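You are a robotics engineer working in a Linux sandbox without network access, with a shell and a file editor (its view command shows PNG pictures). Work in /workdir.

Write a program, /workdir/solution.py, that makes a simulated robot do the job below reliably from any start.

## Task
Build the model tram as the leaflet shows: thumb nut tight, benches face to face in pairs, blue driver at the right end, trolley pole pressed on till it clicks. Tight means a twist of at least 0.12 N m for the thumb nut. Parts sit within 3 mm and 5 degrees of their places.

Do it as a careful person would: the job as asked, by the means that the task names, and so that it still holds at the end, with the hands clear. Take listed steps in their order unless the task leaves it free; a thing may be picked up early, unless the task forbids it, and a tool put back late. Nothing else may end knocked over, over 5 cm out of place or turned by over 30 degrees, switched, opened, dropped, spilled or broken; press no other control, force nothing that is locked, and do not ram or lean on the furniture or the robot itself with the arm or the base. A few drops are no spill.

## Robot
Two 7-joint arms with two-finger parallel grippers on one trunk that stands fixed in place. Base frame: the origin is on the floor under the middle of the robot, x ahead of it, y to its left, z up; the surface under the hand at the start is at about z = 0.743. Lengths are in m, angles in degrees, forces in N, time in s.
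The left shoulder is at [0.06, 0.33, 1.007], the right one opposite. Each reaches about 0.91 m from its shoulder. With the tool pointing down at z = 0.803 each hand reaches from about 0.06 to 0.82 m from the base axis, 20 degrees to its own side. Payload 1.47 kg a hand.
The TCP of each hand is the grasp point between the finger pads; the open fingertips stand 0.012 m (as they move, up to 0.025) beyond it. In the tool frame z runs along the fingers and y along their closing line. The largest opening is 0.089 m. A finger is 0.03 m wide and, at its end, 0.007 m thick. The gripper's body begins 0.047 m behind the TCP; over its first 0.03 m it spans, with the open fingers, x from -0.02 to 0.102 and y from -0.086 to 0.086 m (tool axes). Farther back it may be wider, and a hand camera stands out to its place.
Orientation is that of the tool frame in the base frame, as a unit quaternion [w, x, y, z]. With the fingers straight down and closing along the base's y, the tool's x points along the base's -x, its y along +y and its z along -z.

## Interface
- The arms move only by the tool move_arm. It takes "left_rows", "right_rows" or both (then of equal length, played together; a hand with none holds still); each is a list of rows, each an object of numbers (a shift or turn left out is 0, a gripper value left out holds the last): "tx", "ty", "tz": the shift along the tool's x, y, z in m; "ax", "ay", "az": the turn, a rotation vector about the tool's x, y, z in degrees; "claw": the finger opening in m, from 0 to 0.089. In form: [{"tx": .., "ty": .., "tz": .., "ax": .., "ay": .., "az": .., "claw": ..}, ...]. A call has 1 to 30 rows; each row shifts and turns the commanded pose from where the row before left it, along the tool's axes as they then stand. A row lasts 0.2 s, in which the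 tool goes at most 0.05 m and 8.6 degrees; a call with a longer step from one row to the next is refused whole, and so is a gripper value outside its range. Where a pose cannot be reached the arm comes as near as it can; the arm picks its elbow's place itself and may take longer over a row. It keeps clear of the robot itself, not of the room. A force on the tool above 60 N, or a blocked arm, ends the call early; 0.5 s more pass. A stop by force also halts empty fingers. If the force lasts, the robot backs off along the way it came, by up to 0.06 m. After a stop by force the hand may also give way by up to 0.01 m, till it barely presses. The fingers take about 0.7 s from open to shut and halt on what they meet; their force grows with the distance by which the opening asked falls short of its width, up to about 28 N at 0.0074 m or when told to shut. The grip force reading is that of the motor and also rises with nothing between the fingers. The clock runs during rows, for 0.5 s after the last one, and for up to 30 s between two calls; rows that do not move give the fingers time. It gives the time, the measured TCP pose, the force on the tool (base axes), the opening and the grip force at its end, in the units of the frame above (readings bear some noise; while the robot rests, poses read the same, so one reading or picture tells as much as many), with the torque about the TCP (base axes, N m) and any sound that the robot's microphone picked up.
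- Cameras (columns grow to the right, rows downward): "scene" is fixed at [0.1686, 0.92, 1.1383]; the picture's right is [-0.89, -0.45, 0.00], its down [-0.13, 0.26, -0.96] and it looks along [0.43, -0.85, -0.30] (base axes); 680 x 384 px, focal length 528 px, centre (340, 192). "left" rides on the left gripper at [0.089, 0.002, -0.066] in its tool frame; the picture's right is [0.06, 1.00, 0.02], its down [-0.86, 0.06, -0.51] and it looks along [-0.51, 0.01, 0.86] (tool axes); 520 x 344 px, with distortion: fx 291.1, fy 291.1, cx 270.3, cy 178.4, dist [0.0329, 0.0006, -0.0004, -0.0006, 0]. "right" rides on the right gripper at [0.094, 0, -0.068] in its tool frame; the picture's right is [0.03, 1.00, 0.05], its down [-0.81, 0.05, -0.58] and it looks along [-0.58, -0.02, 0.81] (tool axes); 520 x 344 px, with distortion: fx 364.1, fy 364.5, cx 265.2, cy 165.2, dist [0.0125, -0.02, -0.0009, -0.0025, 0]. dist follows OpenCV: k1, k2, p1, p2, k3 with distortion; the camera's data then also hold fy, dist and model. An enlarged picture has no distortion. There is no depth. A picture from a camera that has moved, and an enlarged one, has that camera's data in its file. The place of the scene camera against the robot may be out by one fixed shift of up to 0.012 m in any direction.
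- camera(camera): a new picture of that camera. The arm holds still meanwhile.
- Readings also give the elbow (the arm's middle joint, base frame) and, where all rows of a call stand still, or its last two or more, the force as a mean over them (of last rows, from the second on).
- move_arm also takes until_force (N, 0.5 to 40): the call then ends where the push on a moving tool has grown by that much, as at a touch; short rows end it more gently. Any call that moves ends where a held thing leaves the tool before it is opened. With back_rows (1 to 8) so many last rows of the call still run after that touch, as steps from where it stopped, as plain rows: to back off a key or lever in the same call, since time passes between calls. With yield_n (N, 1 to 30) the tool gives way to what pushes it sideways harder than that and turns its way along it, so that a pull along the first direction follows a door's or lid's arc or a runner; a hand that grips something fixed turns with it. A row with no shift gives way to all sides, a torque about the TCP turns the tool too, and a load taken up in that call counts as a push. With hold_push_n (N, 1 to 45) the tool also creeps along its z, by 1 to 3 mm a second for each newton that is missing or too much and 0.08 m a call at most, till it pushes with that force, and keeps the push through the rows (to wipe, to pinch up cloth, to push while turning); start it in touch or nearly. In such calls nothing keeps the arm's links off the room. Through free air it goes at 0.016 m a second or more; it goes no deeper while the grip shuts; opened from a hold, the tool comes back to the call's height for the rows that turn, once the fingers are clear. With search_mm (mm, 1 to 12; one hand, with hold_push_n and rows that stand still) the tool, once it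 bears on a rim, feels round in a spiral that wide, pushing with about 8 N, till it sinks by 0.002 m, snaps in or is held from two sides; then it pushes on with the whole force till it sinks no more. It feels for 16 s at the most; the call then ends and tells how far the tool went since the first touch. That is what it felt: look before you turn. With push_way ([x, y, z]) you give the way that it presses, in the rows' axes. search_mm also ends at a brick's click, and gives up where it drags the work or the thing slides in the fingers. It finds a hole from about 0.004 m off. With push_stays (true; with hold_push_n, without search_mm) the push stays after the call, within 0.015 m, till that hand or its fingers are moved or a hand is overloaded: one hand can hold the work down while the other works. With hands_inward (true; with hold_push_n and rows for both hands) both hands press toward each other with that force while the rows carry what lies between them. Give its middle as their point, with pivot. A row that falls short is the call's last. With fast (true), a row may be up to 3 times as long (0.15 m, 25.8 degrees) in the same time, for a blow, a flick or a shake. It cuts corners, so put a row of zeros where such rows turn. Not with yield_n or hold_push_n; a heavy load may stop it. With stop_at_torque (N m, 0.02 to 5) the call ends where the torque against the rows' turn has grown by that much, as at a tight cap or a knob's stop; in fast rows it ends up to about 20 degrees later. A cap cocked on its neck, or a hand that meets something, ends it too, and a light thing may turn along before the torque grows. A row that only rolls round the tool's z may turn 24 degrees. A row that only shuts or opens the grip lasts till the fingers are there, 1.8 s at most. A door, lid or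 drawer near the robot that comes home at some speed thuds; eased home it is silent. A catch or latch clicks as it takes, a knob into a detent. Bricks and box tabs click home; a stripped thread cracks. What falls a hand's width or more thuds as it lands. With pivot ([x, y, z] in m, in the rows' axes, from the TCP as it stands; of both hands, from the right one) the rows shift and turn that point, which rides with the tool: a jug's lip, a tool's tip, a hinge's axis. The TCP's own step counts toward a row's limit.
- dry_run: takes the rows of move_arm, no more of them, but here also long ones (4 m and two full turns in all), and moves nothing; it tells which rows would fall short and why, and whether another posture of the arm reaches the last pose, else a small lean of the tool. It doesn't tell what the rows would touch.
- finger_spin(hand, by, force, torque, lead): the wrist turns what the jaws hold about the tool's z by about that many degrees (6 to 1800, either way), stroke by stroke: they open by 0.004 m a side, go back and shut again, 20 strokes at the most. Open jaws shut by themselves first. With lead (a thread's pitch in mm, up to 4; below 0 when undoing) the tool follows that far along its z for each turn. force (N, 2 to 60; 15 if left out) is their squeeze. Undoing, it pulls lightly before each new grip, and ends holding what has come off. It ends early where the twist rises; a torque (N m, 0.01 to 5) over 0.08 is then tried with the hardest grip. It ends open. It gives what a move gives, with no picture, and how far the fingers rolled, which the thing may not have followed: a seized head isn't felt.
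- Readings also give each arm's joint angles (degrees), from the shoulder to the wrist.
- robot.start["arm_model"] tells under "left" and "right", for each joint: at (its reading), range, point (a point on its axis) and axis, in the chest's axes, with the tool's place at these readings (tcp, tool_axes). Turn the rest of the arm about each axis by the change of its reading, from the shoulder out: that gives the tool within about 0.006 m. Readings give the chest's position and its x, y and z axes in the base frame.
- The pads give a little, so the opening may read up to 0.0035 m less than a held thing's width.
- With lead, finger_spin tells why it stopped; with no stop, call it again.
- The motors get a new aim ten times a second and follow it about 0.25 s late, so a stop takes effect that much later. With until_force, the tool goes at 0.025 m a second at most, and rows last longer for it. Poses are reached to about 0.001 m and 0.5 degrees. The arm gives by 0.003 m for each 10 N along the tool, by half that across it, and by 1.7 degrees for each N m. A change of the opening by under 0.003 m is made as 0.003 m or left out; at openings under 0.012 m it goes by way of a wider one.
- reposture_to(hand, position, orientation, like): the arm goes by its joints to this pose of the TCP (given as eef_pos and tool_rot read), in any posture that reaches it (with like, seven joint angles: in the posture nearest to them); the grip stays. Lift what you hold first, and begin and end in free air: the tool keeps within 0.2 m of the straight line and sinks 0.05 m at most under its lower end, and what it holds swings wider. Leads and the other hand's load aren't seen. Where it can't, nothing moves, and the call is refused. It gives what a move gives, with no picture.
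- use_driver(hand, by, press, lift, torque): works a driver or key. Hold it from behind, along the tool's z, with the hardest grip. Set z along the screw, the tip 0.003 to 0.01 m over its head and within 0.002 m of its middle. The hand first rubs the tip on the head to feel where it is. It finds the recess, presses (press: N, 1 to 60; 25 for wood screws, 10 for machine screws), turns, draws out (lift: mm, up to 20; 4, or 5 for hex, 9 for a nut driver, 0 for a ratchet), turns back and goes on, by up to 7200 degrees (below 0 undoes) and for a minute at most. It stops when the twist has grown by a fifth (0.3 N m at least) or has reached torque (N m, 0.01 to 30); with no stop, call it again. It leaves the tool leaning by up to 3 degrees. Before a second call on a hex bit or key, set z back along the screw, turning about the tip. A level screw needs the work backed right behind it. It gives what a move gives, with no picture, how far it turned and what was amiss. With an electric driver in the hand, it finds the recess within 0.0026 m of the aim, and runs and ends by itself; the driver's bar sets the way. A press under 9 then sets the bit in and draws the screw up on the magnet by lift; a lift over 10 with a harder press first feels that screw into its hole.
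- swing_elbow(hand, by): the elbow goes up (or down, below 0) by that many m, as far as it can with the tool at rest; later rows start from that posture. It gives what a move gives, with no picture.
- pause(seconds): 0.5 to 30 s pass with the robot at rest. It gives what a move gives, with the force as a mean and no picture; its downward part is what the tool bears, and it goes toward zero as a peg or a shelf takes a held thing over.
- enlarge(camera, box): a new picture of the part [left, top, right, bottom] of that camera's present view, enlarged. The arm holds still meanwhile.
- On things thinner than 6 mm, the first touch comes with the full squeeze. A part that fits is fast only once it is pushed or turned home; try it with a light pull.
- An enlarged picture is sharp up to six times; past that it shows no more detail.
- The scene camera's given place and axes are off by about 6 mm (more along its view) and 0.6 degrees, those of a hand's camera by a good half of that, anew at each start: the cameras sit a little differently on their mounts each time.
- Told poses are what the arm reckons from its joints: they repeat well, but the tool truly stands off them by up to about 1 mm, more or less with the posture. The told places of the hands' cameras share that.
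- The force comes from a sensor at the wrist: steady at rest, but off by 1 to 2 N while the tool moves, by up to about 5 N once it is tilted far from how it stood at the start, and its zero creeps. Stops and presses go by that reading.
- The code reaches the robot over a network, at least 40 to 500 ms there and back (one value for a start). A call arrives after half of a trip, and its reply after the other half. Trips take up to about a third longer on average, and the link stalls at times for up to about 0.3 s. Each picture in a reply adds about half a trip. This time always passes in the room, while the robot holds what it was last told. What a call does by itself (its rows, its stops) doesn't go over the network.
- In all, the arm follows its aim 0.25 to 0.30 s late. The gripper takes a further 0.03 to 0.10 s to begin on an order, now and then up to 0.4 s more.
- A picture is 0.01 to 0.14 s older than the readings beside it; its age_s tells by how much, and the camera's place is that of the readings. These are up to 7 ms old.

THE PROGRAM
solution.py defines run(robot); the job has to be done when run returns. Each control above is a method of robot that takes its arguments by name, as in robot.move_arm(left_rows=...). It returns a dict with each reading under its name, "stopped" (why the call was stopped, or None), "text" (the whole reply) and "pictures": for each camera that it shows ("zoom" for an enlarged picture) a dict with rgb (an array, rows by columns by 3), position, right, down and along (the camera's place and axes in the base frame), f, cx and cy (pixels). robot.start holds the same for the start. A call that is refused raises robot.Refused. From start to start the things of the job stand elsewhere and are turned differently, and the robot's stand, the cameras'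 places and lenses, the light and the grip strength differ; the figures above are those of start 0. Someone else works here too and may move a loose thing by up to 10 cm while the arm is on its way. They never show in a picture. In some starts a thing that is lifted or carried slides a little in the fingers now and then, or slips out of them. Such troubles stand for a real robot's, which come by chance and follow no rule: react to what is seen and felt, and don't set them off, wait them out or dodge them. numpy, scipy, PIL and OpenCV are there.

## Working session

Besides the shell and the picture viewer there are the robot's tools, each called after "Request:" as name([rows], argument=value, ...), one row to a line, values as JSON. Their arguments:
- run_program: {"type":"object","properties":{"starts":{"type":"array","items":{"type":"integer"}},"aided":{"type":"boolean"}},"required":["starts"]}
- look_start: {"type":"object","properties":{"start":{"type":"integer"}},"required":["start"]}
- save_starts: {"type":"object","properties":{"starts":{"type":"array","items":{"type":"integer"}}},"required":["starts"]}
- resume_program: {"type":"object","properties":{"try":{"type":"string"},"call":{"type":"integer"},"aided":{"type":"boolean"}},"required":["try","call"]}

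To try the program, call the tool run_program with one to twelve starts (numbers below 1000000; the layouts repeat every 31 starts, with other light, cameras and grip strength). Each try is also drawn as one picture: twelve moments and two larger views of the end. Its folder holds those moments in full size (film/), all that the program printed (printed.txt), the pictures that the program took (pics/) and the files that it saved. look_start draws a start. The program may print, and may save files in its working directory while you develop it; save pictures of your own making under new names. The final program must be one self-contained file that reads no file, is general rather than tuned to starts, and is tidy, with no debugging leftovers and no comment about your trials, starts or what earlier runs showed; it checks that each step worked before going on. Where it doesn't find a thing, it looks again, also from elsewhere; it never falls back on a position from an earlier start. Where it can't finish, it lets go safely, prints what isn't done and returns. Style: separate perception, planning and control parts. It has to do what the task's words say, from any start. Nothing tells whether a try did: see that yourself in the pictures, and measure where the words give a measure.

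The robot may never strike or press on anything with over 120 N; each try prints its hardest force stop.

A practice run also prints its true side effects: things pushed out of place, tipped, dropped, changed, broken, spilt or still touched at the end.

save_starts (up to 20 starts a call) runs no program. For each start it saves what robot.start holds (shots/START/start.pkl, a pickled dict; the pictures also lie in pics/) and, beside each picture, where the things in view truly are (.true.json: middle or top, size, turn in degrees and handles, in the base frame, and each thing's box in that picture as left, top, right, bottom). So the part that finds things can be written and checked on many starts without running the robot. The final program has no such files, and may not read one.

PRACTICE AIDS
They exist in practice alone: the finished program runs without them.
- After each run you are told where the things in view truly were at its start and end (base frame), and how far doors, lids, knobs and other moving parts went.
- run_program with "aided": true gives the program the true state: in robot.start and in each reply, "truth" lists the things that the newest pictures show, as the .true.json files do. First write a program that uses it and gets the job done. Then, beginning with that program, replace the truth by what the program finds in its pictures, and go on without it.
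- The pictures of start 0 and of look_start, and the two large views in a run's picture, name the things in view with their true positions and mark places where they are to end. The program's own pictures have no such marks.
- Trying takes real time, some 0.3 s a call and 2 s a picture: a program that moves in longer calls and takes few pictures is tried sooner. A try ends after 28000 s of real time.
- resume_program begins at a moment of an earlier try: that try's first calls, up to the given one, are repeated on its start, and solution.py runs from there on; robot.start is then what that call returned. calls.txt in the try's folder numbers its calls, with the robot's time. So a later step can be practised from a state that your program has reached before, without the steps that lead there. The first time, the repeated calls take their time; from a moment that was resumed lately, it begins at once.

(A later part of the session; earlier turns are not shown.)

View /workdir/dev/v/a.png

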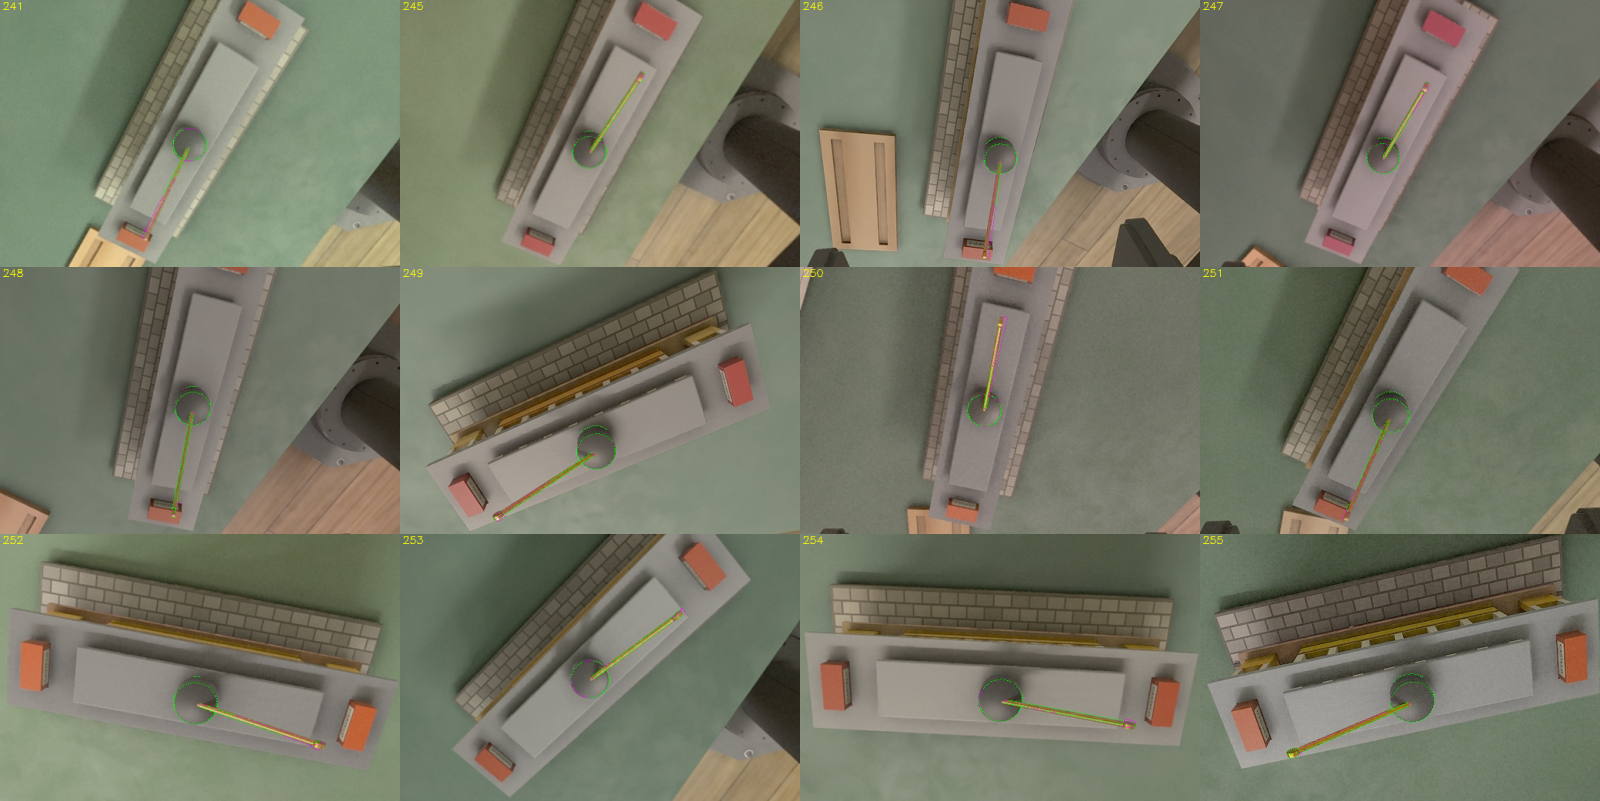

